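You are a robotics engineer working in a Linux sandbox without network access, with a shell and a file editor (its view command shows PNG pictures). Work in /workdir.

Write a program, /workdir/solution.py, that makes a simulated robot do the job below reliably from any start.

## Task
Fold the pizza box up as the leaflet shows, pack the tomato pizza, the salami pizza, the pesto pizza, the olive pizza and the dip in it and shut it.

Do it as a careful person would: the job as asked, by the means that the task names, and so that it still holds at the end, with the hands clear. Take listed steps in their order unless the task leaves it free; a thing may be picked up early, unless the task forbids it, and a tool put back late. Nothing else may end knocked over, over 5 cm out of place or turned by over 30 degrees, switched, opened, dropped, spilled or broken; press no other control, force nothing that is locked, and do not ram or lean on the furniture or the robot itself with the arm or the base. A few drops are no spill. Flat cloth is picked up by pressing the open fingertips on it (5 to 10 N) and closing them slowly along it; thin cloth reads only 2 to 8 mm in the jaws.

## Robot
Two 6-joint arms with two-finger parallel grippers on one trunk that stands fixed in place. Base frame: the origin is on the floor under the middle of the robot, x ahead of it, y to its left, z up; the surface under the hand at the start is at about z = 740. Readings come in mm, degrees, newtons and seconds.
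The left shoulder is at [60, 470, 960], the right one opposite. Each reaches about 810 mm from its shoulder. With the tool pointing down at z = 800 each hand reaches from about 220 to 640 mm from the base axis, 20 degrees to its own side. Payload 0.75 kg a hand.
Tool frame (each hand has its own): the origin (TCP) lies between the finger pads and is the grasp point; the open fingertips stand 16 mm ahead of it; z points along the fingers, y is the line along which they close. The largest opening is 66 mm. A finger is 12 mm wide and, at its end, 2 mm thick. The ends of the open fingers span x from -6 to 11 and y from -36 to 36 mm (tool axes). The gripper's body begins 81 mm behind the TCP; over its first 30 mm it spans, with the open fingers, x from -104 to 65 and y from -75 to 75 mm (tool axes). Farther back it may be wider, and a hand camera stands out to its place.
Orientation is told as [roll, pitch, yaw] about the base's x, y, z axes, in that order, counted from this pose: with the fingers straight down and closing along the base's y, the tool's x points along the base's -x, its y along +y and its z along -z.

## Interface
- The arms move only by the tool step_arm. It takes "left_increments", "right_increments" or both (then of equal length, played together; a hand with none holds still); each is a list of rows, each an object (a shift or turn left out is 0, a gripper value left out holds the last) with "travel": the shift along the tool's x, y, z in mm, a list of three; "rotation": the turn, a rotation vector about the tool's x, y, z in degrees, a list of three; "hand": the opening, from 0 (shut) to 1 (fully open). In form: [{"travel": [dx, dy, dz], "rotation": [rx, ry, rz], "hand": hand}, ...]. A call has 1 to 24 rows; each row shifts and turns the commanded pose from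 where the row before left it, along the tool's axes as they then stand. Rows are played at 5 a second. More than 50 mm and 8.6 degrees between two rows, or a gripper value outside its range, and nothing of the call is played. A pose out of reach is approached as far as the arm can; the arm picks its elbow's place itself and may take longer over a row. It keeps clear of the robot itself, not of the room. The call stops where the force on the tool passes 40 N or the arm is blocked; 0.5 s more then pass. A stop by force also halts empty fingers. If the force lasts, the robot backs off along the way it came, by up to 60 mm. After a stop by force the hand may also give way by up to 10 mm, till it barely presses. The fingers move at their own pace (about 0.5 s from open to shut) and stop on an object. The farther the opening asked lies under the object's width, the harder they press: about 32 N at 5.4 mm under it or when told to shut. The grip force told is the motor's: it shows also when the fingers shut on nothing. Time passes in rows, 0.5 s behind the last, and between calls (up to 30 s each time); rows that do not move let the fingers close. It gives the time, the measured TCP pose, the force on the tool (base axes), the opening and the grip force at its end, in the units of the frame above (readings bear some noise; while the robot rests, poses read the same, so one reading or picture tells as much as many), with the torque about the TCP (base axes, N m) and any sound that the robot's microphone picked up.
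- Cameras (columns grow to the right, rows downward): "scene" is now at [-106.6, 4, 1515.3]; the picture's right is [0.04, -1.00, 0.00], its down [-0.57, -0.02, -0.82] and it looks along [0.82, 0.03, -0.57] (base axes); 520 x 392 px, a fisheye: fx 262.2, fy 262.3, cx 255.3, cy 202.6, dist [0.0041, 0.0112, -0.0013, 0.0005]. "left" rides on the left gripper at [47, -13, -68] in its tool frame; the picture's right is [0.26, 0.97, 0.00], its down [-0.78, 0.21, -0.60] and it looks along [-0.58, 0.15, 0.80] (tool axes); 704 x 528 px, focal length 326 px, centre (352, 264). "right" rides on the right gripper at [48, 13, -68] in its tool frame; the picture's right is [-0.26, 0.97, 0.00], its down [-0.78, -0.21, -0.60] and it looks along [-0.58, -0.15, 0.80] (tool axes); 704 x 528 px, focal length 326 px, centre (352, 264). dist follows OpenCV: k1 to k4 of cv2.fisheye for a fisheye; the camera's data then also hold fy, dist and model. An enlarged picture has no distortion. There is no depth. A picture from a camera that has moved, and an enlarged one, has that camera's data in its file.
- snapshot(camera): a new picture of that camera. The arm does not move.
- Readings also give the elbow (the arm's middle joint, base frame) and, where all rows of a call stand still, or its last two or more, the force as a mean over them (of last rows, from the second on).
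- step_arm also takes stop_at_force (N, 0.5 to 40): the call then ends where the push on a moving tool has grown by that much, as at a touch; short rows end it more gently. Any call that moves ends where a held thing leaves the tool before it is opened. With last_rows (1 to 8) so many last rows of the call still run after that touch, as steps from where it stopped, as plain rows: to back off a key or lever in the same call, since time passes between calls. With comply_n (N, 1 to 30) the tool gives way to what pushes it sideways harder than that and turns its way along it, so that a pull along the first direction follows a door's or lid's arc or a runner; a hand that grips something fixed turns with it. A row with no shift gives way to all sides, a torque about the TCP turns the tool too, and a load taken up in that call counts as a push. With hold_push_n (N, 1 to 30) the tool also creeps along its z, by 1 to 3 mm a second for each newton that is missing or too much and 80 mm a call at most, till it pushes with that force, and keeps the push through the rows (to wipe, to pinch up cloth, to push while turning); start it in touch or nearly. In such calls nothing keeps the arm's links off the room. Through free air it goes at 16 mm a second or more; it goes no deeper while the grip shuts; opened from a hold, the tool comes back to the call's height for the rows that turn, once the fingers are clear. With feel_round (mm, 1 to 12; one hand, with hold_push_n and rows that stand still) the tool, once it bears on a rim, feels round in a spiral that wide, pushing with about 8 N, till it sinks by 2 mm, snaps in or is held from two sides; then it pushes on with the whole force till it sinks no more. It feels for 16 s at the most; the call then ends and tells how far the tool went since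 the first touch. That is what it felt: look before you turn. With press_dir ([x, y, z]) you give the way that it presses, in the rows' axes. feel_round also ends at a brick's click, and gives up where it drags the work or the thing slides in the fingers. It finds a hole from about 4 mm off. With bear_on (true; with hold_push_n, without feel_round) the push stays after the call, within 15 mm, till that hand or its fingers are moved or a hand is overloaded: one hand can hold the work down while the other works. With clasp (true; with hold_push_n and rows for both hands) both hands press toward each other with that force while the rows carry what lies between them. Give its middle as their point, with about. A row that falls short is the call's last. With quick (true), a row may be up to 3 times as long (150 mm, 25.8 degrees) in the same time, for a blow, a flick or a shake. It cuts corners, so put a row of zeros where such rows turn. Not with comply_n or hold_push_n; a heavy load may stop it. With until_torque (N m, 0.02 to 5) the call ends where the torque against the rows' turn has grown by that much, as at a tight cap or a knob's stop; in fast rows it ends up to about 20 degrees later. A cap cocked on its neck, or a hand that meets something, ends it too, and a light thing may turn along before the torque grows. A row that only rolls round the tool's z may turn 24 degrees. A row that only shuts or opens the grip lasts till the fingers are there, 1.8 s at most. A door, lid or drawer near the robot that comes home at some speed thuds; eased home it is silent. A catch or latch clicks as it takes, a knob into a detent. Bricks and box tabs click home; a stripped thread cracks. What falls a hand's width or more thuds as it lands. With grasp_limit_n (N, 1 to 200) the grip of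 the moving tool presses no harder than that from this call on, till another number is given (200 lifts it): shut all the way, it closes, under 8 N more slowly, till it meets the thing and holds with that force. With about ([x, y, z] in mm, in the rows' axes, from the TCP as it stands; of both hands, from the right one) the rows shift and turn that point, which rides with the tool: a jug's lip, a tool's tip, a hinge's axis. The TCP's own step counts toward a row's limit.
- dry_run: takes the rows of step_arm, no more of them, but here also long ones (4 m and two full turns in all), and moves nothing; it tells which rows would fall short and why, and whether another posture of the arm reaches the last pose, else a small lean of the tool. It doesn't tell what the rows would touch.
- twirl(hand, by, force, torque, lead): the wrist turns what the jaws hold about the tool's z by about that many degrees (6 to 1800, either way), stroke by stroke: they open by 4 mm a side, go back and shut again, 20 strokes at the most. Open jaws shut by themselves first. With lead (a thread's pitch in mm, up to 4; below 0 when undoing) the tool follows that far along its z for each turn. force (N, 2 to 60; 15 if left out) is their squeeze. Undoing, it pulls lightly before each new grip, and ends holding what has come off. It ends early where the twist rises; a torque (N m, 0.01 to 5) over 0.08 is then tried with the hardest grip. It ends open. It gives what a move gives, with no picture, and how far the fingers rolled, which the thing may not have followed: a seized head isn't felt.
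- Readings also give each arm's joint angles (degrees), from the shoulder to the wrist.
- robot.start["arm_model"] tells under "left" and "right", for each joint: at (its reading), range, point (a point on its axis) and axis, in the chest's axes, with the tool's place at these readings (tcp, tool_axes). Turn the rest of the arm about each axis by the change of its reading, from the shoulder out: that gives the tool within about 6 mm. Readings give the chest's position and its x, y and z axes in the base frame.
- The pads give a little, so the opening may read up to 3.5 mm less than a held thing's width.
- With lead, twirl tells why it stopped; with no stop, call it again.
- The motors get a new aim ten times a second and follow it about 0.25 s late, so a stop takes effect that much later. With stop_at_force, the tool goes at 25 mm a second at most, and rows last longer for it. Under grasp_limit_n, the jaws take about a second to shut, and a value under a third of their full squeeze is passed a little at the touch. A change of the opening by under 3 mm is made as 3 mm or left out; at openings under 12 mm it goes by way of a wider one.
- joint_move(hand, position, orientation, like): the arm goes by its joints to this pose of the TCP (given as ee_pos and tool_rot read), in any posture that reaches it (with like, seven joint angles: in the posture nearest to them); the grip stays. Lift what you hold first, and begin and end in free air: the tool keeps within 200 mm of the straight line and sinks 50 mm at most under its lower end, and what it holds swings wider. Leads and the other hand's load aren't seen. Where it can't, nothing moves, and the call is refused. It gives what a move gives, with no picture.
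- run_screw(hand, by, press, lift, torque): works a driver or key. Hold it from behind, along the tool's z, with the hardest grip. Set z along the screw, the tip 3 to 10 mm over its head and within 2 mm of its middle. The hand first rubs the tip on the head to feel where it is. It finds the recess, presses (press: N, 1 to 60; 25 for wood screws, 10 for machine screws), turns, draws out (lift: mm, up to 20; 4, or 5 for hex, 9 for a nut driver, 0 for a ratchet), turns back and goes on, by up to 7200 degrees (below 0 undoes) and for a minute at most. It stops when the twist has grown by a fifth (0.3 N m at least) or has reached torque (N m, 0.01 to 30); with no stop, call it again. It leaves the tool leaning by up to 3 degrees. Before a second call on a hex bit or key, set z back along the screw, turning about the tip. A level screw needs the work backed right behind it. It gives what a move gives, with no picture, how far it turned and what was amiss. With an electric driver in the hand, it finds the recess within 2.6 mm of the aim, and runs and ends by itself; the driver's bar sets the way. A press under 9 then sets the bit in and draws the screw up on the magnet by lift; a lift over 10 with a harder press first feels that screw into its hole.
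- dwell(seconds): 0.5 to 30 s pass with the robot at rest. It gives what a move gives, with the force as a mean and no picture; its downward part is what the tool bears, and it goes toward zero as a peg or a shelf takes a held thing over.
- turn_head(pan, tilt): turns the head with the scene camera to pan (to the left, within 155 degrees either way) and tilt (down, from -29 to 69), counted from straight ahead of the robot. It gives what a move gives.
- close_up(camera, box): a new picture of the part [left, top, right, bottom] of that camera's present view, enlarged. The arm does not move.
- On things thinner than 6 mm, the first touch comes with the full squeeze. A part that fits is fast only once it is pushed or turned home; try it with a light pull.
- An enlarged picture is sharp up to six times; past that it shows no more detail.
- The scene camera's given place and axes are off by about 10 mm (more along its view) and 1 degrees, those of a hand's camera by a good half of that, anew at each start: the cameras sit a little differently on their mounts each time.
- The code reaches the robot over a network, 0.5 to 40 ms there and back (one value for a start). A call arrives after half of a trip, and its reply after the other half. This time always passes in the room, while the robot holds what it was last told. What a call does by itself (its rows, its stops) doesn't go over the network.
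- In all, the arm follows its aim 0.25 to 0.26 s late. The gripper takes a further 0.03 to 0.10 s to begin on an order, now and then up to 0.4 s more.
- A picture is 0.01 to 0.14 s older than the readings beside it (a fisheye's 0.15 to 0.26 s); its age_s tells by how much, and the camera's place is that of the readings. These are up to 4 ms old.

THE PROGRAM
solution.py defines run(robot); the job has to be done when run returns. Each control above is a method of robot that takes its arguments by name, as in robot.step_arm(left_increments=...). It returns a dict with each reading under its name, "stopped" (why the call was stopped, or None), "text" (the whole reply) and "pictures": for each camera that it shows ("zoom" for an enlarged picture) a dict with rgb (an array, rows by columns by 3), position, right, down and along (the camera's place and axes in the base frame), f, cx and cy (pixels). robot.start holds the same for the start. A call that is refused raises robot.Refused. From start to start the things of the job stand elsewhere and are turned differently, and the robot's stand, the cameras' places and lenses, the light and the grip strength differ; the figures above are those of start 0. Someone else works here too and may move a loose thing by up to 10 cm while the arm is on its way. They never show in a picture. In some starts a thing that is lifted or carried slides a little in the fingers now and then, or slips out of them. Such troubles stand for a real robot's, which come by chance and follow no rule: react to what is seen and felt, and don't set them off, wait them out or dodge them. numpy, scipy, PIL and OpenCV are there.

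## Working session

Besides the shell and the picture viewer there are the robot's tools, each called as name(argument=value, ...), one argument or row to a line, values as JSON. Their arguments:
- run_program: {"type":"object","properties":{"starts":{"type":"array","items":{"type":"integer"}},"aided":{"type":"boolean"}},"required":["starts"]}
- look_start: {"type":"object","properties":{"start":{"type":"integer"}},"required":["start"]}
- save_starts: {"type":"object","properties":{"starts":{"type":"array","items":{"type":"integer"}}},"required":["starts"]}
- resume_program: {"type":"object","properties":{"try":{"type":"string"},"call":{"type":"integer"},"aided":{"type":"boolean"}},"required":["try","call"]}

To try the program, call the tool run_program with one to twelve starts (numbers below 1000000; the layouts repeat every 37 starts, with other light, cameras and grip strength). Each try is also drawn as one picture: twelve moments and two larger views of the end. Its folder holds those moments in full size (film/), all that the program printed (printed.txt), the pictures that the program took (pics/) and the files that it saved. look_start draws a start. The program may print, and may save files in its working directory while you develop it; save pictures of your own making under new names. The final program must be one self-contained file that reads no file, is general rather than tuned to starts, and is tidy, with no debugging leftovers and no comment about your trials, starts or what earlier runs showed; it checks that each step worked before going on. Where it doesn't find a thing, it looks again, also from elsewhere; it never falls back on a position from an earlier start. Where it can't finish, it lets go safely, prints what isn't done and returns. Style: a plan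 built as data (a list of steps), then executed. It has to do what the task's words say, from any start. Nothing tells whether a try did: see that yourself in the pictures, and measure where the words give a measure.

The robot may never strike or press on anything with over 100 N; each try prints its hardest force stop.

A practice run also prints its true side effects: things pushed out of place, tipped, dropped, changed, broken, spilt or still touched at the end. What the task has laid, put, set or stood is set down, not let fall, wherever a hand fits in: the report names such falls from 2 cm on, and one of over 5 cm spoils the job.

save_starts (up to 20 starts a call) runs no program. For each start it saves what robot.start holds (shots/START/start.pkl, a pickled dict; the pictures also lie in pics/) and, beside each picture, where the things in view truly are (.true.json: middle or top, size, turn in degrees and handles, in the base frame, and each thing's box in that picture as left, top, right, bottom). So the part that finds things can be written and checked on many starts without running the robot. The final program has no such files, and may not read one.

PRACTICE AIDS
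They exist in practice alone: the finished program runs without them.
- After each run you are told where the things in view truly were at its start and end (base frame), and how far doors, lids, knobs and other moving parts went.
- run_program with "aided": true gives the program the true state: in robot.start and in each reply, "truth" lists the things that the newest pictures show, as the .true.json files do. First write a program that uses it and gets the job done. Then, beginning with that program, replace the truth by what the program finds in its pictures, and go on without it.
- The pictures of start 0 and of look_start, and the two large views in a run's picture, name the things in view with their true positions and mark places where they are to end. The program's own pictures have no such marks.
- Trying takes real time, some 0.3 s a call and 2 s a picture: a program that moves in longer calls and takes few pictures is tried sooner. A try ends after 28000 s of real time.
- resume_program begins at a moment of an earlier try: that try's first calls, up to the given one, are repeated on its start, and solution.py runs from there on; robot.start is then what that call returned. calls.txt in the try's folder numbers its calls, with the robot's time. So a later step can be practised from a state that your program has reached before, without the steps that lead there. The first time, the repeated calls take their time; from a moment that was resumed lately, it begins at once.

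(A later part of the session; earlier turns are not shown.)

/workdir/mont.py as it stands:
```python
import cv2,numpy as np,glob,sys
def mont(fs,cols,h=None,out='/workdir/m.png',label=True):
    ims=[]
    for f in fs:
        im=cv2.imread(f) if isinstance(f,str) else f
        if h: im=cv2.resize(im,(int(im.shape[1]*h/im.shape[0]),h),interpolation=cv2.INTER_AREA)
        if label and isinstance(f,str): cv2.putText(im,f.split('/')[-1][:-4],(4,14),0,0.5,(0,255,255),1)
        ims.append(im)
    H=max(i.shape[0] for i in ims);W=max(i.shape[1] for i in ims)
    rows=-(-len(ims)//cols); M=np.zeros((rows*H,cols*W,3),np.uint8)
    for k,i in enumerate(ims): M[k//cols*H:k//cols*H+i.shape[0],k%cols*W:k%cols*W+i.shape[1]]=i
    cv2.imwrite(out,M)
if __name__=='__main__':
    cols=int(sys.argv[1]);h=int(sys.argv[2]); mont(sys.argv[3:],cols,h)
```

```bash
cd /workdir; cat dev/bot.py; cat dev/ops.py
```

```text
from kin import *
import pickle
np.set_printoptions(precision=1,suppress=True,linewidth=200)
inv=np.linalg.inv
KP=np.array([2.5,3.3,2.9,1.5,2.0,1.0])
def load_on_shoulder(h,q):
    T,P,A=fk(h,q,True)
    return np.cross(1.9*(P[2]-P[1])+1.3*(P[3]-P[2])+100*T[:3,2]-15*T[:3,0],[0,0,-0.0098])@A[1]
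def band(h,q):
    g=load_on_shoulder(h,q)
    return np.array([0,0.2*(g-5),0,0,0,0]),np.array([0.17,0.55+0.09*g,0.47,0.15,0.25,0.15])
def near_ik(h,T,q0):
    best=None
    for flip in (False,True):
        q=ik(h,T,flip)
        if q is None: raise ValueError(f'{h} out of reach {T[:3,3]}')
        if best is None or abs(q-q0).sum()<abs(best-q0).sum(): best=q
    return best
class Arm:
    def __init__(s,h,r):
        s.h=h; s.cmd=pose(r,h); s.q=q6(r,h); s.q=near_ik(h,s.cmd,s.q); s.qd=s.q.copy(); s.sense=np.zeros(6); s.bias=np.zeros(6); s.push=np.zeros(3); s.lead=np.zeros(6)
        s.dq=np.zeros(6); s.base=np.eye(4); s.mount=None; s.width=r[h+'_width']; s.grip=s.width; s.goal=s.true()
    def true(s): return s.base@fk(s.h,s.q+s.dq)
    def joints(s,T): return near_ik(s.h,inv(s.base)@T,s.qd+s.dq)-s.dq
    def aim(s,T,ff=True,F=None):
        q=s.joints(T); d=q-s.qd
        if F is not None: s.push=np.array(F,float)
        _,P,A=fk(s.h,q,True); lead=(np.cross((T@[0,0,16,1])[:3]-P,s.push)*A).sum(1)/1000/KP
        d=d+0.3*(lead-s.lead); s.lead=lead
        if ff: s.sense=np.clip(s.sense+d/0.04,-1,1)
        s.qd=q; s.goal=T; mid,half=band(s.h,q)
        return fk(s.h,q+lead-mid+s.sense*half-s.bias)
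    def read(s,r):
        s.q=near_ik(s.h,pose(r,s.h),q6(r,s.h)); s.width=r[s.h+'_width']; s.force=np.array(r[s.h+'_force'])
    def learn(s):
        s.bias=s.bias+np.clip((s.q-s.qd)*(abs(s.sense)>0.9)*0.7,-0.6,0.6)
class Bot:
    def __init__(s,robot):
        s.robot=robot; s.r=robot.start; s.arm={h:Arm(h,s.r) for h in SIDE}; s.n=0; s.truth={}; s.note(s.r); s.verbose=True
    def __getstate__(s): return {k:v for k,v in s.__dict__.items() if k not in('robot','r')}
    def note(s,r):
        for t in r.get('truth') or []: s.truth[t['name'].replace('pizza box ','')]=dict(t,n=s.n)
    def call(s,name,**kw):
        r=getattr(s.robot,name)(**kw); s.n+=1; s.note(r)
        if 'left_ee_pos' in r:
            s.r=r
            for a in s.arm.values(): a.read(r)
        if name=='snapshot': s.save(s.n,True)
        return r
    def play(s,paths,ff=True,**kw):
        """paths: {hand:[(T,width or None,force),...]} one entry a row; False if stopped"""
        n=max(len(p) for p in paths.values()); rows={h:[] for h in paths}; owner=[]
        for i in range(n):
            nxt={}
            for h,p in paths.items():
                a=s.arm[h]; T,w,*F=p[min(i,len(p)-1)]
                nxt[h]=(a.cmd,a.aim(T,ff,*F) if i<len(p) and T is not None else a.cmd,w)
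            m=max(int(max(dist(A,B)[0]/48,dist(A,B)[1]/8.4))+1 for A,B,w in nxt.values()); owner+=[i]*m
            for h,(A,B,w) in nxt.items():
                a=s.arm[h]
                for k in range(m):
                    rw=row(interp(A,B,k/m),interp(A,B,(k+1)/m))
                    if w is not None: rw['hand']=float(np.clip(w/66,0,1)); a.grip=w
                    rows[h].append(rw)
                a.cmd=B
        n=len(owner); k=-(-n//24); size=-(-n//k)
        for i in range(0,n,size):
            r=s.call('step_arm',**{h+'_increments':v[i:i+size] for h,v in rows.items()},**kw)
            extra=[x for x in r['text'].split('\n') if not x.startswith(('left_','right_','chest','head','clock','left joints','right joints','hardest','stops so far','stopped in'))]
            if extra: print('  #',s.n,extra[0][-75:])
            if r['stopped'] or 'out of reach' in r['text']:
                print('STOPPED',s.n,(r['stopped'] or '')[:90])
                for h in paths:
                    a=s.arm[h]; a.cmd=pose(r,h); a.qd=a.q.copy(); a.sense[:]=0; a.goal=a.true(); a.push=np.zeros(3); a.lead=np.zeros(6)
                if 'held thing' in (r['stopped'] or ''):
                    at_=owner[min(i+int(r['stopped'].split()[3])-1,n-1)]
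                    return s.play({h:p[min(at_,len(p)-1):] for h,p in paths.items()},ff,**kw)
                return False
        return True
    def line(s,h,T,w=None,step=25,turn=7,start=None):
        A=s.arm[h].goal if start is None else start; d,a=dist(A,T); n=int(max(d/step,a/turn))+1
        return [(interp(A,T,(i+1)/n),w) for i in range(n)]
    def via(s,h,Ts,w=None,step=25,turn=7):
        out=[];A=None
        for T in Ts: out+=s.line(h,T,w,step,turn,A);A=T
        return out
    def err(s,h):
        a=s.arm[h]; return (a.true()@[0,0,16,1]-a.goal@[0,0,16,1])[:3]
    def settle(s,h,tol=0.7,tries=4):
        a=s.arm[h]
        for i in range(tries):
            a.learn()
            if np.linalg.norm(s.err(h))<tol: break
            a.qd=a.q.copy(); s.play({h:[(a.goal,None)]})
    def go(s,h,Ts,w=None,step=25,turn=7,free=True,tol=None,tag='',**kw):
        if not isinstance(Ts,list): Ts=[Ts]
        r=s.play({h:s.via(h,Ts,w,step,turn)},**kw); e=s.err(h)
        if tol: s.settle(h,tol)
        elif free: s.arm[h].learn()
        if s.verbose: print(s.n,h[0],tag,'err',e,s.err(h) if tol else '','F',s.arm[h].force,'w',s.arm[h].width,s.angles())
        return r
    def angles(s):
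        ab=lambda n:''.join(w[0] for w in n.split()) if n not in('lid flap','lid') else n.split()[-1]
        b=s.truth.get('pizza box')
        return ' '.join(f"{ab(n)}={t['now']:.0f}" for n,t in s.truth.items() if 'now' in t and t['n']==s.n and abs(t['now'])>0.6)+(f" box{b['centre']}{b['yaw']:.0f} t{b['tilt']}" if b and b['n']==s.n else '')
    def snap(s,cam): return s.call('snapshot',camera=cam)['pictures'][cam]
    def zoom(s,P,size=87):
        p=s.scene; q=(np.array(P)-p['position'])@np.array([p['right'],p['down'],p['along']]).T
        r=np.hypot(q[0],q[1]); th=np.arctan2(r,q[2]); x=p['cx']+p['f']*th*q[0]/r; y=p['cy']+p['f']*th*q[1]/r
        return s.call('close_up',camera='scene',box=[int(x-size/2),int(y-size/2),int(x+size/2),int(y+size/2)])['pictures']['zoom']
    def head(s,pan,tilt):
        s.call('turn_head',pan=pan,tilt=tilt); s.scene=s.snap('scene')
    def save(s,name,quiet=False):
        pickle.dump(s,open(f'ck_{name}.pkl','wb'))
        if not quiet: print('CHECKPOINT',name,s.n)
    @staticmethod
    def load(robot,name):
        import glob
        s=pickle.load(open(glob.glob(f'/workdir/runs/{name[0]:03d}_*/ck_{name[1]}.pkl')[0] if isinstance(name,tuple) else f'/workdir/ck/{name}.pkl','rb')); s.robot=robot; s.r=robot.start; return s
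def cal0(b):
    for h,c in pickle.load(open('/workdir/dev/cal_start0.pkl','rb')).items():
        a=b.arm[h]; a.dq=c['dq']; a.mount=c['mount']; a.base=c['base']; a.goal=a.true()
def at(R,p,tip=(2.5,0,16.5)): return T_of(R,np.array(p,float)-R@np.array(tip,float))
def D(*v): return unit(v)
sind=lambda a:np.sin(np.radians(a)); cosd=lambda a:np.cos(np.radians(a))
def boxT(b):
    t=b.truth['pizza box']; return T_of(Rz(t['yaw']),[*t['centre'][:2],740])
def about(p,axis,deg):
    R=Rot.from_rotvec(unit(axis)*deg,degrees=True).as_matrix(); p=np.array(p,float); return T_of(R,p-R@p)
from bot import *
Z=np.zeros(3); I3=np.eye(3)
def P3(T,p): return (T@np.r_[p,1.])[:3]
def up(T,dz): return T_of(I3,[0,0,dz])@T
def shift(*p): return T_of(I3,p)
def low_x(R): return 2.5+5*np.clip(-R[2,0]*8,-1,1)
def st(b,tag,*hs):
    print(b.n,tag,*[f"{h[0]}:e{b.err(h)} F{b.arm[h].force} w{b.arm[h].width} g{b.r[h+'_grasp_force']}" for h in hs],b.angles())
def free(b,h,Ts,w=None,tol=None,**kw):
    if not isinstance(Ts,list): Ts=[Ts]
    ok=b.play({h:[(T,w,Z) for T,_ in b.via(h,Ts,**kw)]})
    if tol: b.settle(h,tol)
    else: b.arm[h].learn()
    return ok
def wait(b,t): b.call('dwell',seconds=t)
def span(a,c,step): return np.linspace(a,c,int(abs(c-a)/step)+2)
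def ray(a): return np.array([cosd(a),sind(a)])
def set_of(th,n=1): return 0.65*(th-12*n)
def face(a,L,th,knee=0,r=None):
    """point of the outer face, r from the crease, seen from the pinning fingertip"""
    return np.array([a,-1.5])+knee*ray(th/2)+((L if r is None else r)-knee)*ray(th)+1.5*ray(th-90)
def opening(a,L,th,phi,knee=0):
    e=face(a,L,th,knee); n=ray(th-90)
    w=e@ray(phi)-0.087*(e@ray(phi+90))
    if th>phi+60: w=max(w,e@n/(ray(phi)@n))
    return w
def rolling(a,L,th0,th1,knee=0,step=6):
    s=max(face(a,L,th0,knee)[1],0); out=[]
    for th in span(th0,th1,step):
        e=face(a,L,th,knee); phi=min(np.degrees(np.arctan2(e[1],e[0])-np.arcsin(min(s/np.hypot(*e),0.9))),50)
        out.append((phi,opening(a,L,th,phi,knee)))
    return out
def pressing(a,L,th0,th1,knee=0,step=6):
    out=[]
    for th in span(th0,th1,step):
        e=face(a,L,th,knee,0.68*L); phi=min(np.degrees(np.arctan2(e[1],e[0])),0.9*(th-th0),49)
        out.append((phi,opening(a,L,th,phi,knee)))
    return out
class Fold:
    """H: origin on the table under the crease, x outward, z up"""
    def __init__(s,b,h,H,L,ys,knee=0,be=0,key=None): s.__dict__.update(locals()); s.arm=b.arm[h]
    def rot(s,phi): return Ry(-phi)@Rx(s.be)@frame([0,0,-1],y=[s.ys,0,0])
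    def byB(s,t,w,x,z): R=s.rot(-t); return s.H@at(R,[s.L+x,0,z],(low_x(R),s.ys*w/2,16.5))
    def byA(s,a,phi,w,z=3.5): R=s.rot(phi); return s.H@at(R,[-a,0,z+1.5*max(sind(phi),0)],(low_x(R),-s.ys*w/2,16.5))
    def force(s,x,z): return s.H[:3,:3]@[-x,0,-z]
    def tipA(s): T=inv(s.H)@s.arm.true(); return P3(T,[low_x(T),-s.ys*s.arm.width/2,16.5])
    def log(s,tag): print(s.b.n,tag,'A',s.tipA(),'F',s.arm.force@s.H[:3,:3],'w',s.arm.width,'g',s.b.r[s.h+'_grasp_force'],s.b.angles())
    def run(s,a,path,F,**kw): return s.b.play({s.h:[(s.byA(a,p,w),v,F) for (p,w),v in zip(path+path[-1:],[None]+[w for p,w in path])]},**kw)
    def pry(s,a=9,top=40):
        b,h,L,arm=s.b,s.h,s.L,s.arm; w1=min(L+a,62); w0=min(w1+7,66); t0=np.degrees(np.arcsin(5/w0)); t1=np.degrees(np.arcsin(3/w1))
        free(b,h,s.byB(t0,w0,3,45),w0); free(b,h,s.byB(t0,w0,3,5),tol=1,step=12)
        b.play({h:[(s.byB(t0,w0,x,z),None,s.force(0,f)) for x,z,f in((3,2,0),(3,0.5,1),(1,0.5,2),(-1.5,0.5,2))]+[(s.byB(t0,w,-1.5,0.5),w,s.force(1,3)) for w in span(w0,w1,3)[1:]]+[(s.byB(t1,w1,-1.5,0.5),None,s.force(1,f)) for f in (4,8)]},grasp_limit_n=11); s.log('bite')
        a=-s.tipA()[0]; s.bear(a,-t1,arm.width)
        return s.roll(a,[-t1,-1,2,*range(5,top,3)],2,L-6)
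    def bear(s,a,phi,w):
        s.press=12
        for i in range(2):
            s.b.play({s.h:[(s.byA(a,phi,w),None,s.force(1,s.press))]}); s.press=float(np.clip(s.press+0.6*(21-s.arm.force[2]),6,26))
    def roll(s,a,phis,per,least,sq=11,pull=2):
        b,h,arm=s.b,s.h,s.arm; rec=[]
        for i in range(0,len(phis),per):
            ps=phis[i:i+per]
            b.play({h:[(s.byA(a,p,arm.width),arm.width-7,s.force(pull,s.press)) for p in ps]},grasp_limit_n=sq); g=b.r[h+'_grasp_force']
            f=arm.force@s.H[:3,:3]; s.press=float(np.clip(s.press+0.6*(21-f[2]),6,26)); rec.append(f"w{arm.width:.0f} g{g:.0f} F{f[0]:.0f},{f[2]:.0f} {b.truth[s.key]['now']:.0f}")
            if arm.width<least or g<2: break
        print(b.n,'roll','|'.join(rec[::2]+rec[-1:]))
        ok=not(arm.width<least or g<2)
        if ok: wait(b,4)
        s.release(a,ps[-1],arm.width)
        return ok
    def again(s,th,a=7):
        phi=0; w=opening(a,s.L,th,phi,s.knee); s.place(a,phi,min(w+8,66)); s.bear(a,phi,s.arm.width)
        s.b.play({s.h:[(s.byA(a,phi,x),x,s.force(1,s.press)) for x in span(s.arm.width,w+1,4)[1:]]},grasp_limit_n=11)
        return s.roll(a,list(span(phi,48,4)),3,0.6*s.L)
    def release(s,a,phi,w):
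        s.run(a,[(phi,x) for x in span(w,66,8)[1:]]+[(p,66) for p in span(phi,20,7)[1:]],s.force(0,4),grasp_limit_n=200)
        T=s.arm.true(); free(s.b,s.h,[up(T,6),T@shift(0,0,-70)])
    def stroke(s,a,path,hold=4):
        w=min(path[0][1]+8,66); s.place(a,path[0][0],w)
        ok=s.run(a,[(path[0][0],x) for x in span(w,min(path[0][1],66),8)[1:]]+[(p,min(w,66)) for p,w in path],s.force(0,10)); wait(s.b,hold); s.log('top')
        s.release(a,*path[-1]); return ok
    def place(s,a,phi,w):
        free(s.b,s.h,[s.byA(a,phi,w,70),s.byA(a,phi,w,8)],w,tol=1)
        s.b.play({s.h:[(s.byA(a,phi,w,4),None,Z),(s.byA(a,phi,w),None,s.force(0,8))]})
def fold(b,h,where,L,ys,key,knee=0,goal=88,tries=7):
    n=2 if knee else 1; extra=0
    for i in range(tries):
        f=Fold(b,h,crease(look(b,h),*where),L,ys,knee,key=key)
        th=b.truth[key]['now']+(b.truth['wall top']['now'] if knee else 0); print(b.n,'ANGLE',key,th,b.angles())
        if th>goal-3: return True
        if th<8: f.pry()
        elif th<32: f.again(th)
        elif th<min(60,goal-25): f.stroke(3,rolling(3,L,th-3,th+76,knee))
        else:
            a=min(0.84*L,60-face(0,L,th,knee)[0]); f.stroke(a,pressing(a,L,th-3,goal/0.65+12*n+extra+5,knee),8); extra+=5
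def pin(b,h,B,p,R,F=14,w=60):
    L=at(R,[*p,3],(low_x(R),0,16.5)); travel(b,h,up(B@L,90),w); free(b,h,up(B@L,6),tol=1.5)
    b.play({h:[(up(B@L,1),None,Z),(B@L,None,[0,0,-F])]}); st(b,'pin',h)
def unpin(b,h,dz=70): free(b,h,[up(b.arm[h].true(),8),up(b.arm[h].true(),dz)])

def lean(h,deg,yaw=0): return Rx(deg*SIDE[h])@Rz(yaw)@R0
def both(b,goals,w=None,F=Z,step=25,**kw):
    """both hands through their lists of poses, in step with each other"""
    paths={h:[] for h in goals}; last={h:b.arm[h].goal for h in goals}
    for i in range(len(next(iter(goals.values())))):
        n=max(int(max(dist(last[h],goals[h][i])[0]/step,dist(last[h],goals[h][i])[1]/7))+1 for h in goals)
        for h in goals: paths[h]+=[(interp(last[h],goals[h][i],(k+1)/n),w,F) for k in range(n)]; last[h]=goals[h][i]
    return b.play(paths,**kw)
def drag(b,B,G,spots={'right':(0,-60),'left':(0,190)},P=7):
    R={h:lean(h,15) for h in spots}; tipat=lambda h,T,z:at(R[h],P3(T,[*spots[h],z]),(low_x(R[h]),0,16.5))
    both(b,{h:[tipat(h,B,70),tipat(h,B,8)] for h in spots},0)
    for h in spots: b.settle(h,1.5)
    b.play({h:[(tipat(h,B,4),None,Z),(tipat(h,B,3),None,[0,0,-P])] for h in spots})
    n=int(max(dist(tipat(h,B,3),tipat(h,G,3))[0] for h in spots)/12)+2
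    F={h:0.5*P*unit(tipat(h,G,3)[:3,3]-tipat(h,B,3)[:3,3])+[0,0,-P] for h in spots}
    b.play({h:[(tipat(h,interp(B,G,(i+1)/n),3),None,F[h]) for i in range(n)] for h in spots}); st(b,'drag',*spots)
    for i in range(2):
        for h in spots: F[h]=F[h]-0.7*b.err(h)*[1,1,0]
        b.play({h:[(tipat(h,G,3),None,F[h])]*2 for h in spots}); st(b,'drag',*spots)
    both(b,{h:[up(b.arm[h].true(),6),up(b.arm[h].true(),70)] for h in spots})
PARK={'left':T_of(R0,[300,330,950]),'right':T_of(R0,[300,-330,950])}
def park(b,*hs): both(b,{h:[PARK[h]] for h in hs})
def look(b,cam='scene'):
    b.snap(cam); return boxT(b)
def crease(B,yaw,*p): return B@T_of(Rz(yaw),[*p,0])

def reach(h,T):
    q=ik(h,T)
    return -99 if q is None else min((q-LIM[:,0]).min(),(LIM[:,1]-q).min(),q[2]-18)
def ear(b,h,B,su,sv,side,now,top=146,r=42,z=36,tilt=0):
    """su,sv: which corner; the hand takes the ear by its faces from above and turns it about its crease"""
    S=B@about([su*86.5,0,1.5],[0,-su,0],side); hinge=lambda a:S@about([0,sv*88.3,1.5],[sv,0,0],a)
    best=None
    for f in (1,-1):
        L=at(frame([-su,0,0],y=[0,0,f]),[su*(86.5+z),sv*(88.3+r),1.5])
        m=min(reach(h,hinge(a)@L) for a in span(now,top,10)); q=np.array([ik(h,hinge(a)@L) for a in span(now,top,10)]) if m>-99 else None
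        if q is not None and abs(np.diff(q,axis=0)).max()>60: m=-50
        if best is None or m>best[0]: best=m,L
    m,L=best; print('ear margin',m); T=lambda a:hinge(a)@L
    travel(b,h,T(now)@shift(0,0,-45),24); free(b,h,T(now),tol=1.5)
    b.play({h:[(T(now),0)]},grasp_limit_n=20); st(b,'grip',h)
    b.play({h:[(T(a),None) for a in span(now,top,7)[1:]]}); wait(b,6); st(b,'top',h)
    b.play({h:[(T(a),None) for a in span(top,set_of(top),7)[1:]]+[(T(set_of(top)),18)]*3},grasp_limit_n=200)
    free(b,h,T(set_of(top))@shift(0,0,-45)); st(b,'ear',h)
def travel(b,h,T,w=None):
    """by the joints, so that the wrist takes the way that is open to it"""
    a=b.arm[h]; q0=a.qd+a.dq; q1=ik(h,inv(a.base)@T); A=a.goal; n=int(max(dist(A,T)[0]/35,abs(q1-q0).max()/8))+1
    path=[]
    for i in range(1,n+1):
        M=a.base@fk(h,q0+(q1-q0)*i/n); M[:3,3]=A[:3,3]+(T[:3,3]-A[:3,3])*i/n; path.append((M,w,Z))
    b.play({h:path}); a.learn()
```

```bash
cd /workdir; cat dev/kin.py; cat dev/geom.py; cat dev/vis0.py; cat last.sh; ls runs/038_start0/pics | tail; ls runs/038_start0/ck_*
```

```text
import numpy as np
from scipy.spatial.transform import Rotation as Rot
R0=np.diag([-1.,1,-1])
SIDE={'left':-1,'right':1}
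def rot_of(rpy): return Rot.from_euler('xyz',rpy,degrees=True).as_matrix()@R0
def rpy_of(R): return Rot.from_matrix(R@R0.T).as_euler('xyz',degrees=True)
def Rz(a):
    c,s=np.cos(np.radians(a)),np.sin(np.radians(a)); return np.array([[c,-s,0],[s,c,0],[0,0,1]])
def Ry(a):
    c,s=np.cos(np.radians(a)),np.sin(np.radians(a)); return np.array([[c,0,s],[0,1,0],[-s,0,c]])
def Rx(a):
    c,s=np.cos(np.radians(a)),np.sin(np.radians(a)); return np.array([[1,0,0],[0,c,-s],[0,s,c]])
def unit(v): v=np.array(v,float); return v/np.linalg.norm(v)
def T_of(R,p):
    T=np.eye(4);T[:3,:3]=R;T[:3,3]=p;return T
def fk(h,q,full=False):
    s=SIDE[h]; sh=np.array([60,-470.*s,960])
    A=Rz(s*q[0]); B=A@Ry(q[1]); el=sh+B@[60,0,300]
    C=B@Ry(q[2]); wr=el+C@[0,0,300]
    D=C@Rz(s*q[3]); E=D@Ry(q[4]); F=E@Rz(s*q[5]); p=wr+F@[0,0,200]
    if full: return T_of(F,p),np.array([sh,sh,el,wr,wr,wr]),np.array([[0,0,s],A[:,1],A[:,1],s*C[:,2],D[:,1],s*E[:,2]])
    return T_of(F,p)
LIM=np.array([[-175,175],[-104,70],[2,178],[-175,175],[-105,126],[-175,175]])
def ik(h,T,flip=False):
    s=SIDE[h]; w=T[:3,3]-200*T[:3,2]-[60,-470.*s,960]
    az=np.degrees(np.arctan2(w[1],w[0])); r=np.hypot(w[0],w[1]); d=np.hypot(r,w[2]); L=np.hypot(60,300)
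    c=(d*d-L*L-9e4)/(600*L)
    if abs(c)>1: return None
    b=np.arccos(c); up=np.degrees(np.arctan2(r,w[2])-np.arctan2(300*np.sin(b),L+300*np.cos(b)))
    q2=up-11.31; q4=np.degrees(b)+11.31
    M=(Rz(az)@Ry(q2+q4)).T@T[:3,:3]
    g=-1 if flip else 1
    q6=g*np.degrees(np.arccos(np.clip(M[2,2],-1,1))); q5=np.degrees(np.arctan2(g*M[1,2],g*M[0,2])); q7=np.degrees(np.arctan2(g*M[2,1],-g*M[2,0]))
    return np.array([s*az,q2,q4,s*q5,q6,s*q7])
def margin(h,T):
    q=ik(h,T)
    if q is None: return -99
    return min((q-LIM[:,0]).min(),(LIM[:,1]-q).min(),q[2]-20)
def frame(z,x=None,y=None):
    z=unit(z)
    if x is not None: y=unit(np.cross(z,x)); x=np.cross(y,z)
    else: x=unit(np.cross(y,z)); y=np.cross(z,x)
    return np.stack([x,y,z],1)
def q6(r,h): return np.delete(np.array(r[h+'_joint angles'],float),2)
def pose(r,h): return T_of(rot_of(r[h+'_tool_rot']),r[h+'_ee_pos'])
def interp(A,B,t):
    rv=Rot.from_matrix(A[:3,:3].T@B[:3,:3]).as_rotvec()
    return T_of(A[:3,:3]@Rot.from_rotvec(rv*t).as_matrix(),A[:3,3]+(B[:3,3]-A[:3,3])*t)
def dist(A,B):
    return np.linalg.norm(A[:3,3]-B[:3,3]),np.degrees(np.linalg.norm(Rot.from_matrix(A[:3,:3].T@B[:3,:3]).as_rotvec()))
def row(A,B):
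    D=np.linalg.inv(A)@B
    return {'travel':[float(v) for v in D[:3,3]],'rotation':[float(v) for v in Rot.from_matrix(D[:3,:3]).as_rotvec(degrees=True)]}
from kin import *
from scipy.spatial import ConvexHull
import itertools,functools
def box(x,y,z): return np.array(list(itertools.product(x,y,z)),float)
def fill(V,step=7):
    H=ConvexHull(V); P=[V]
    for s in H.simplices:
        a,b,c=V[s]; n=int(max(np.linalg.norm(a-b),np.linalg.norm(a-c),np.linalg.norm(c-b))/step)+1
        P.append(np.array([a+(b-a)*i/n+(c-a)*j/n for i in range(n+1) for j in range(n+1-i)]))
    P=np.vstack(P); _,i=np.unique(np.round(P/(step*0.6)),axis=0,return_index=True)
    return np.unique(np.round(H.equations,5),axis=0),np.vstack([V,P[i]])
@functools.lru_cache(None)
def hand(h,w):
    parts={}
    for s in (1,-1):
        V=np.vstack([box((-2.5,7.5),(0,1.5),(16.5,)),box((-19,21),(3.5,21),(-30,))]); V[:,1]=s*(V[:,1]+w/2); parts['tip+' if s>0 else 'tip-']=fill(V,3.5)
        V=np.vstack([box((-19,21),(3.5,21),(-30,)),box((-28,28),(4,26.5),(-48,-75))]); V[:,1]=s*(V[:,1]+w/2); parts['fin+' if s>0 else 'fin-']=fill(V)
    m=SIDE[h]
    parts['rail']=fill(box((-22,22),(-76,76),(-100,-75)),10)
    parts['cam']=fill(np.vstack([box((43,65),(3*m,26*m),(-94,-70)),box((20,),(-5,15*m),(-115,-100))]),10)
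    parts['dummy']=fill(np.vstack([box((-118,-65),(-21,21),(-140,-97)),box((-104,-30),(-21,21),(-125,-90))]),12)
    parts['motor']=fill(box((-33,33),(-33,33),(-235,-100)),14)
    return parts
def sdf(E,P): return (P@E[:,:3].T+E[:,3]).max(1)
def xf(T,P): return P@T[:3,:3].T+T[:3,3]
def placed(parts,T):
    return {k:(np.c_[E[:,:3]@T[:3,:3].T,E[:,3]-(E[:,:3]@T[:3,:3].T)@T[:3,3]],xf(T,P)) for k,(E,P) in parts.items()}
def gaps(A,B,lim=30):
    out={}
    for a,(Ea,Pa) in A.items():
        for b,(Eb,Pb) in B.items():
            if (Pa.min(0)-Pb.max(0)).max()>lim or (Pb.min(0)-Pa.max(0)).max()>lim: continue
            d=min(sdf(Eb,Pa).min(),sdf(Ea,Pb).min())
            if d<lim: out[a+'/'+b]=round(float(d),1)
    return dict(sorted(out.items(),key=lambda x:x[1]))
LINK=fill(box((-32,32),(-32,32),(0,300)),20)
def arm_parts(h,T,w):
    P=placed(hand(h,round(w)),T); q=ik(h,T)
    if q is not None:
        _,J,A=fk(h,q,True); P.update(placed({'fore':LINK},T_of(frame(J[3]-J[2],y=A[2]),J[2])))
    return P
def turn(p,axis,deg):
    R=Rot.from_rotvec(unit(axis)*deg,degrees=True).as_matrix(); p=np.array(p,float); return T_of(R,p-R@p)
def slab(pts): return fill(np.array([(u,v,z) for u,v in pts for z in (0,3)],float),6)
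def sym(pts): return pts+[(-u,v) for u,v in pts]
PAN={'base':(None,None,None,slab(sym([(86.5,-91.7),(86.5,91.5)]))),
 'fw':('base',(0,-91.7,1.5),(-1,0,0),slab(sym([(88,-91.7),(88,-141.8)]))),
 'wt':('fw',(0,-141.8,1.5),(-1,0,0),slab(sym([(84,-141.8),(84,-148.4)]))),
 'iw':('wt',(0,-148.4,1.5),(-1,0,0),slab(sym([(84,-148.4),(81,-196.4),(65,-199.4)]))),
 'bw':('base',(0,91.5,1.5),(1,0,0),slab(sym([(86,91.5),(86,141.5)]))),
 'lid':('bw',(0,141.5,1.5),(1,0,0),slab(sym([(82,141.5),(82,314.8)]))),
 'flap':('lid',(0,314.8,1.5),(1,0,0),slab(sym([(77,314.8),(65,356.3)])))}
for n,s in (('r',1),('l',-1)):
    m=lambda pts:slab([(s*u,v) for u,v in pts])
    PAN[n+'s']=('base',(s*86.5,0,1.5),(0,-s,0),m([(86.5,-90),(86.5,90),(136.5,-90),(136.5,90)]))
    PAN[n+'fe']=(n+'s',(0,-88.3,1.5),(-1,0,0),m([(89.6,-88.3),(134.4,-88.3),(134.4,-129),(124,-148),(89.6,-148)]))
    PAN[n+'be']=(n+'s',(0,88.3,1.5),(1,0,0),m([(89.6,88.3),(134.4,88.3),(134.4,128),(124,146),(89.6,146)]))
    PAN[n+'lw']=('lid',(s*82.1,0,1.5),(0,-s,0),m([(82,150),(98,157),(110,169),(119,183),(123.8,195),(123.8,292.5),(82,308.5)]))
def panelT(name,ang):
    par,p,ax,_=PAN[name]
    return np.eye(4) if par is None else panelT(par,ang)@turn(p,ax,ang.get(name,0))
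def blank(B,ang):
    out={}
    for n in PAN: out.update(placed({n:PAN[n][3]},B@panelT(n,ang)))
    return out
TABLE={'table':(np.array([[0,0,1,-740.]]),box((-1000,2000),(-2000,2000),(740,700))),'deck':fill(box((-100,174),(-560,560),(700,836)),40)}
def report(poses,B=None,ang={},lim=12):
    """poses {h:(T,w)}"""
    P={h:arm_parts(h,T,w) for h,(T,w) in poses.items()}; out=[]
    for h,(T,w) in poses.items():
        g=gaps(P[h],{**TABLE,**(blank(B,ang) if B is not None else {})},lim)
        out.append(f"{h[0]}: m{margin(h,T):.0f} "+' '.join(f'{k}={v}' for k,v in list(g.items())[:6]))
    if len(P)==2: out.append('hh: '+' '.join(f'{k}={v}' for k,v in list(gaps(P['left'],P['right'],40).items())[:2]))
    return ' | '.join(out)
def render(poses,B,ang,views=((0,90),(0,0),(90,0),(35,30)),size=420,span=560,centre=None):
    import cv2
    parts=[(v[1],(190,190,190)) for v in blank(B,ang).values()]
    for h,(T,w) in poses.items(): parts+=[(v[1],(200,120,60) if h=='left' else (60,120,200)) for v in arm_parts(h,T,w).values()]
    c=(B@[0,30,70,1])[:3] if centre is None else centre; ims=[]
    for az,el in views:
        R=Rz(az)@Ry(el); im=np.full((size,size,3),255,np.uint8)
        for P,col in sorted(parts,key=lambda p:-((p[0].mean(0)-c)@R)[0]):
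            q=(P-c)@R; xy=(size/2-q[:,1:]*size/span).astype(np.int32); H=cv2.convexHull(xy)
            ov=im.copy(); cv2.fillConvexPoly(ov,H,col); im=cv2.addWeighted(ov,0.7,im,0.3,0); cv2.polylines(im,[H],True,(0,0,0),1)
        ims.append(im)
    return np.hstack(ims)
import numpy as np,cv2
from kin import *
from scipy.optimize import least_squares
HALF=[(64.5,356.5),(76.5,316),(81.5,315),(81.5,308.5),(122.5,292.5),(122.5,195),(116,183),(107,169),(97,158.5),(88,152.5),(81.5,150.5),(81.5,146.3),(89.6,146.3),(123,146.3),(132.7,127),(132.7,90),(135,90),(135,-90),(132.7,-90),(132.7,-129),(123,-148.5),(89.6,-148.5),(88,-142.5),(84.5,-142.5),(81.5,-197),(66,-197),(64,-200.3),(32,-200.3),(30,-197)]
OUT=np.array(HALF+[(-u,v) for u,v in HALF[::-1]],float)
def samples(step=4):
    P=[];N=[];I=[]
    for i in range(len(OUT)):
        a,b=OUT[i],OUT[(i+1)%len(OUT)];L=np.linalg.norm(b-a)
        if L<9: continue
        d=(b-a)/L
        for t in np.linspace(3,L-3,int(L/step)):
            P.append(a+d*t);N.append([-d[1],d[0]]);I.append(i)
    return np.array(P),np.array(N),np.array(I)
SP,SN,SI=samples()
def camT(p): return T_of(np.array([p['right'],p['down'],p['along']]).T,p['position'])
def ortho(T):
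    T=T.copy();T[:3,:3]=Rot.from_matrix(T[:3,:3]).as_matrix();return T
def proj(p,Tc,P):
    q=(P-Tc[:3,3])@Tc[:3,:3]; z=np.maximum(q[...,2],1)
    return np.stack([p['cx']+p['f']*q[...,0]/z,p['cy']+p['f']*q[...,1]/z],-1)
def samp(im,xy):
    return cv2.remap(im,(xy[...,0]-.5).astype(np.float32),(xy[...,1]-.5).astype(np.float32),cv2.INTER_LINEAR,borderValue=np.nan)
def dT(x): return T_of(Rot.from_rotvec(x[:3]/100).as_matrix(),x[3:6])
def edges(p,Tc,rad,z=2.8):
    im=cv2.GaussianBlur(p['rgb'].astype(np.float32),(0,0),0.7)
    P=np.c_[SP,np.full(len(SP),z)]; Q=np.c_[SP+np.c_[SN[:,1],-SN[:,0]],np.full(len(SP),z)]
    a=proj(p,Tc,P); t=proj(p,Tc,Q)-a; t/=np.linalg.norm(t,axis=1,keepdims=True)+1e-9; n=np.c_[-t[:,1],t[:,0]]
    o=proj(p,Tc,np.c_[SP+SN,P[:,2]])-a; n*=np.sign((o*n).sum(1))[:,None]
    s=np.arange(-rad-6,rad+6.1,0.5)
    v=samp(im,a[:,None]+n[:,None]*s[None,:,None])
    B=v[...,2]; w=(v[...,0]-B)/(v.sum(-1)+10); L=v.mean(-1)
    k=np.arange(12,len(s)-12)
    win=(w[:,k-5]+w[:,k-9])/2; wout=(w[:,k+7]+w[:,k+11])/2
    g=(B[:,k-1]-B[:,k+1])/(B[:,k-5]+10)
    sc=np.nan_to_num(g*(wout-win>0.08)*(L[:,k-5]>55)*(L[:,k+9]>35)*(win<0.12))
    j=sc.argmax(1); r=np.arange(len(j)); best=sc[r,j]
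    g=np.nan_to_num(g);jm=np.clip(j,1,len(k)-2); d=(g[r,jm-1]-g[r,jm+1])/(2*(g[r,jm-1]-2*g[r,jm]+g[r,jm+1])-1e-9)
    off=s[k][j]+0.5*np.clip(d,-1,1)
    ok=(best>0.06)&(((P-Tc[:3,3])@Tc[:3,2])>20)
    return P[ok],(a+n*off[:,None])[ok],n[ok],np.nonzero(ok)[0]
def fit(p,Tc):
    for rad in (40,25,15,8,4,3):
        P,m,n,i=edges(p,Tc,rad)
        if len(P)<20: return Tc,None
        f=lambda x:np.r_[((proj(p,Tc@dT(x),P)-m)*n).sum(1),x*0.01*rad/3]
        r=least_squares(f,np.zeros(6),loss='cauchy',f_scale=rad/6)
        Tc=Tc@dT(r.x)
    return Tc,(P,m,n,i,r.fun[:-6])
def draw(p,Tc,e=None):
    im=p['rgb'][...,::-1].copy()
    for q in proj(p,Tc,np.c_[SP,np.full(len(SP),2.8)]):
        if abs(q).max()<3000: cv2.circle(im,(int(q[0]),int(q[1])),1,(0,0,255),-1)
    if e:
        for q in e[1]: cv2.circle(im,(int(q[0]),int(q[1])),1,(0,255,0),-1)
    return im
#!/bin/bash
# last.sh N cols h : montage of last N pictures of the newest run
d=$(ls -d /workdir/runs/* | sort | tail -1)
python3 /workdir/mont.py ${2:-3} ${3:-400} $(ls $d/pics/*.png | tail -n ${1:-6})
203_right.json
203_right.png
204_scene.json
204_scene.png
222_scene.json
222_scene.png
234_scene.json
234_scene.png
235_zoom.json
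235_zoom.png
runs/038_start0/ck_103.pkl
runs/038_start0/ck_115.pkl
runs/038_start0/ck_134.pkl
runs/038_start0/ck_148.pkl
runs/038_start0/ck_159.pkl
runs/038_start0/ck_166.pkl
runs/038_start0/ck_167.pkl
runs/038_start0/ck_184.pkl
runs/038_start0/ck_195.pkl
runs/038_start0/ck_near.pkl
```

View /workdir/runs/038_start0/film.png

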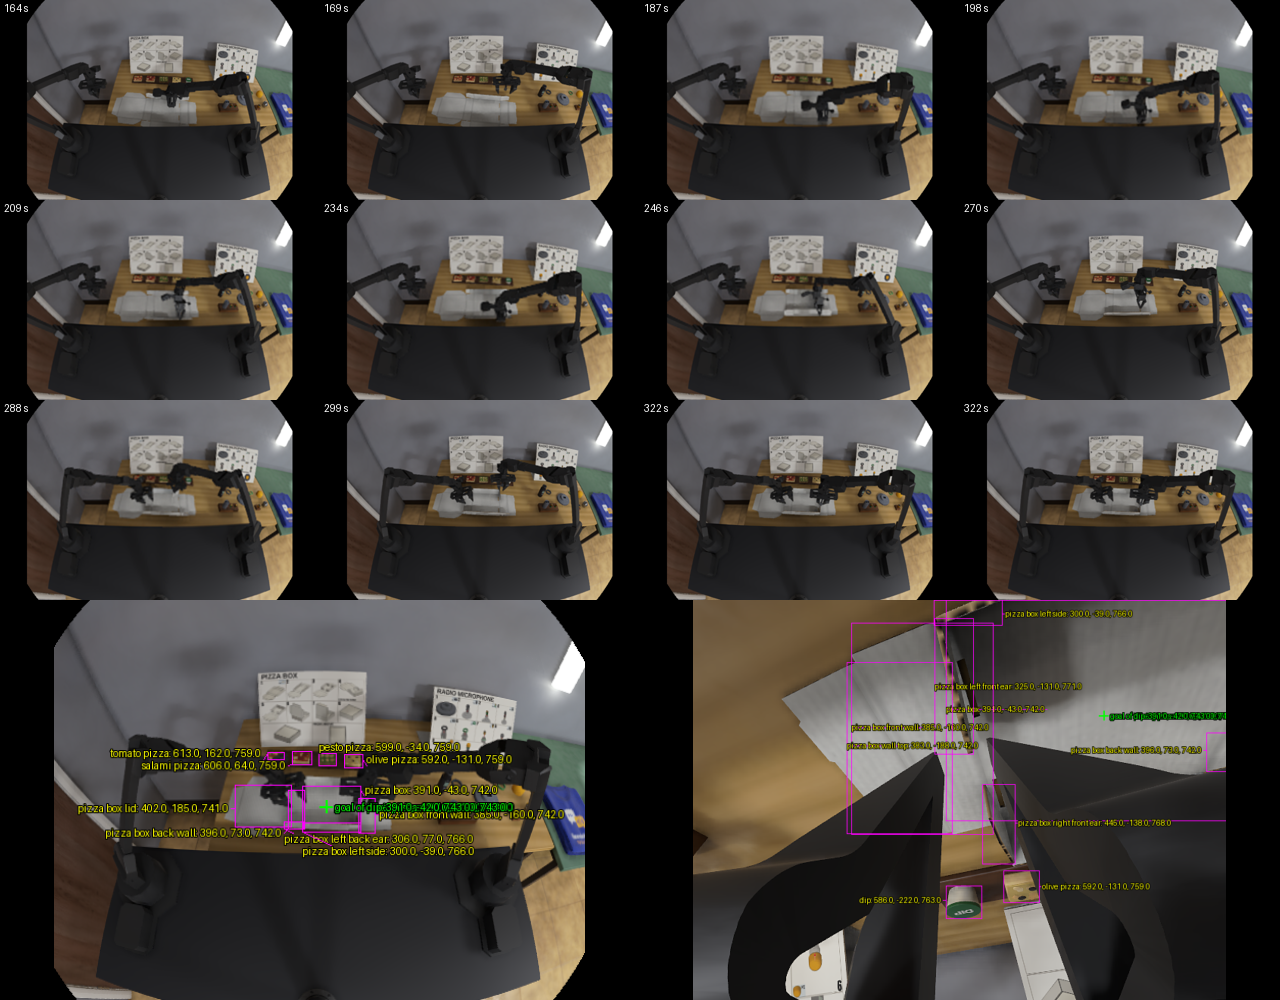

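View /workdir/runs/038_start0/pics/235_zoom.png

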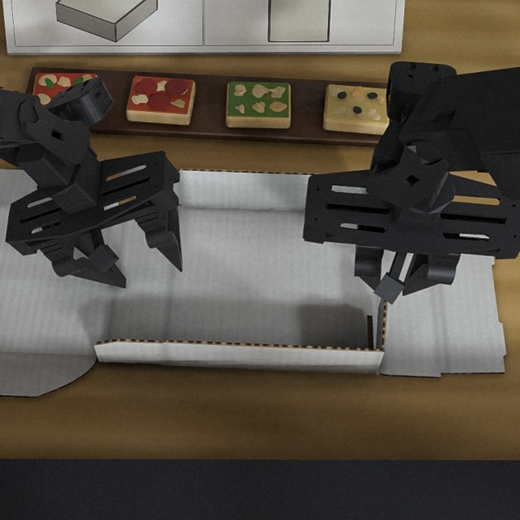

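```bash
cd /workdir; ls pics | head -30; ls runs/001*/pics runs/002*/pics | head -30; tail -30 runs/038_start0/printed.txt; tail -5 runs/038_start0/calls.txt | cut -c1-200
```

```text
runs/002_start0/pics:
000_left.json
000_left.png
000_right.json
000_right.png
000_scene.json
000_scene.png
002_zoom.json
002_zoom.png
003_zoom.json
003_zoom.png
004_zoom.json
004_zoom.png
109 drag r:e[-2.6  1.2  0.6] F[-7.6 -1.6 12. ] w0.0 g24.1 l:e[2.3 0.5 0.9] F[-3.4  5.7  9. ] w0.0 g23.3 rfe=-10 rs=87 rbe=-10 box[369.0, -58.0, 742.0]-1 t0
110 drag r:e[ 3.6 -0.8  0.9] F[-2.8  0.5  6.2] w0.0 g23.9 l:e[2.3 0.2 0.8] F[-0.1  3.4 13.5] w0.0 g22.4 rfe=-10 rs=87 rbe=-10 box[370.0, -59.0, 741.0]-1 t0
111 drag r:e[ 4.1 -1.5  0.7] F[ 4.9  2.  10.1] w0.0 g24.0 l:e[2.2 0.2 0.9] F[ 5.8  1.3 15.4] w0.0 g23.1 rfe=-10 rs=87 rbe=-10 box[370.0, -59.0, 741.0]-1 t0
115 ANGLE left side 0.1 rfe=-10 rs=87 rbe=-10 box[370.0, -59.0, 742.0]-1 t0
120 bite A [-10.3   0.7   3.5] F [-1.2 -4.7 11.1] w 59.7 g 0.1 rfe=-10 rs=87 box[370.0, -59.0, 742.0]-1 t0
130 roll w57 g9 F5,22 2|w56 g9 F7,21 16|w55 g9 F6,23 30|w52 g10 F8,21 43|w51 g9 F10,23 45
134 ANGLE left side 21.4 ls=21 rfe=-10 rs=87 box[379.0, -56.0, 742.0]0 t0
144 roll w50 g11 F3,23 30|w48 g8 F6,22 56|w43 g7 F10,23 73|w43 g7 F10,23 73
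148 ANGLE left side 39.1 ls=39 rfe=-10 rs=87 box[384.0, -55.0, 742.0]0 t0
STOPPED 154 stopped in row 18 (right hand): the held thing left the tool; the commanded pose is now th
156 top A [-2.5  0.7  5.1] F [-6.1 -2.5 20.7] w 19.1 g 0.0 ls=115 rfe=-10 rs=87 rbe=-10 box[383.0, -54.0, 742.0]0 t0
159 ANGLE left side 65.5 ls=66 rfe=-10 rs=87 box[384.0, -54.0, 742.0]0 t0
163 top A [-33.8   0.    5.1] F [ 7.   4.7 17.2] w 22.5 g 0.1 ls=138 lfe=-8 lbe=-8 rfe=-10 rs=87 rbe=-10 box[383.0, -54.0, 741.0]0 t0
166 ANGLE left side 81.4 ls=81 rfe=-10 rs=87 rbe=-10 box[387.0, -52.0, 742.0]0 t0
CHECKPOINT near 167
STOPPED 174 stopped in row 2 (left hand): the force on the tool passed its limit at 54 N (the readings
174 pin l:e[0. 0. 0.] F[-0.9 -0.4  6.6] w59.0 g0.1 ls=81 rbe=-10 box[390.0, -56.0, 742.0]0 t0
ear margin 20.616491854691887
179 grip r:e[ 0.8 -0.5  1.5] F[ 1.4  1.5 -0.6] w2.0 g32.1 rs=87 rbe=-10 box[388.0, -56.0, 742.0]0 t0
181 top r:e[-0.3  1.1  1.6] F[-2.1 -3.2  1. ] w2.0 g19.9 ls=81 rs=87 rbe=-10 box[390.0, -44.0, 742.0]-3 t0
183 ear r:e[-0.6 -0.3  0.6] F[-0.1 -0.9 -1.3] w17.8 g0.0 ls=81 rs=87 rbe=-10 box[388.0, -45.0, 742.0]-3 t0
ear margin 15.47149604884109
190 grip r:e[0.3 1.9 1.2] F[1.2 0.6 0. ] w2.0 g20.1 ls=81 lfe=1 rs=87 rbe=-10 box[389.0, -45.0, 742.0]-3 t0
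192 top r:e[2.1 0.2 1.1] F[-1.8 -3.7  0.9] w2.0 g20.7 ls=81 lfe=146 rfe=84 rs=87 rbe=-10 box[391.0, -43.0, 742.0]-3 t0
194 ear r:e[1.9 0.5 1.4] F[-0.8 -0.6 -2.4] w17.9 g0.1 ls=81 lfe=86 rfe=84 rs=87 rbe=-10 box[391.0, -43.0, 742.0]-3 t0
192 318.0 s dwell
193 321.2 s step_arm
194 322.1 s step_arm
195 322.1 s snapshot
196 322.2 s close_upls: cannot access 'runs/001*/pics': No such file or directory
```

```bash
cd /workdir; python3 mont.py 3 520 runs/002_start0/pics/00[234]_zoom.png
```

```text
(no output)
```

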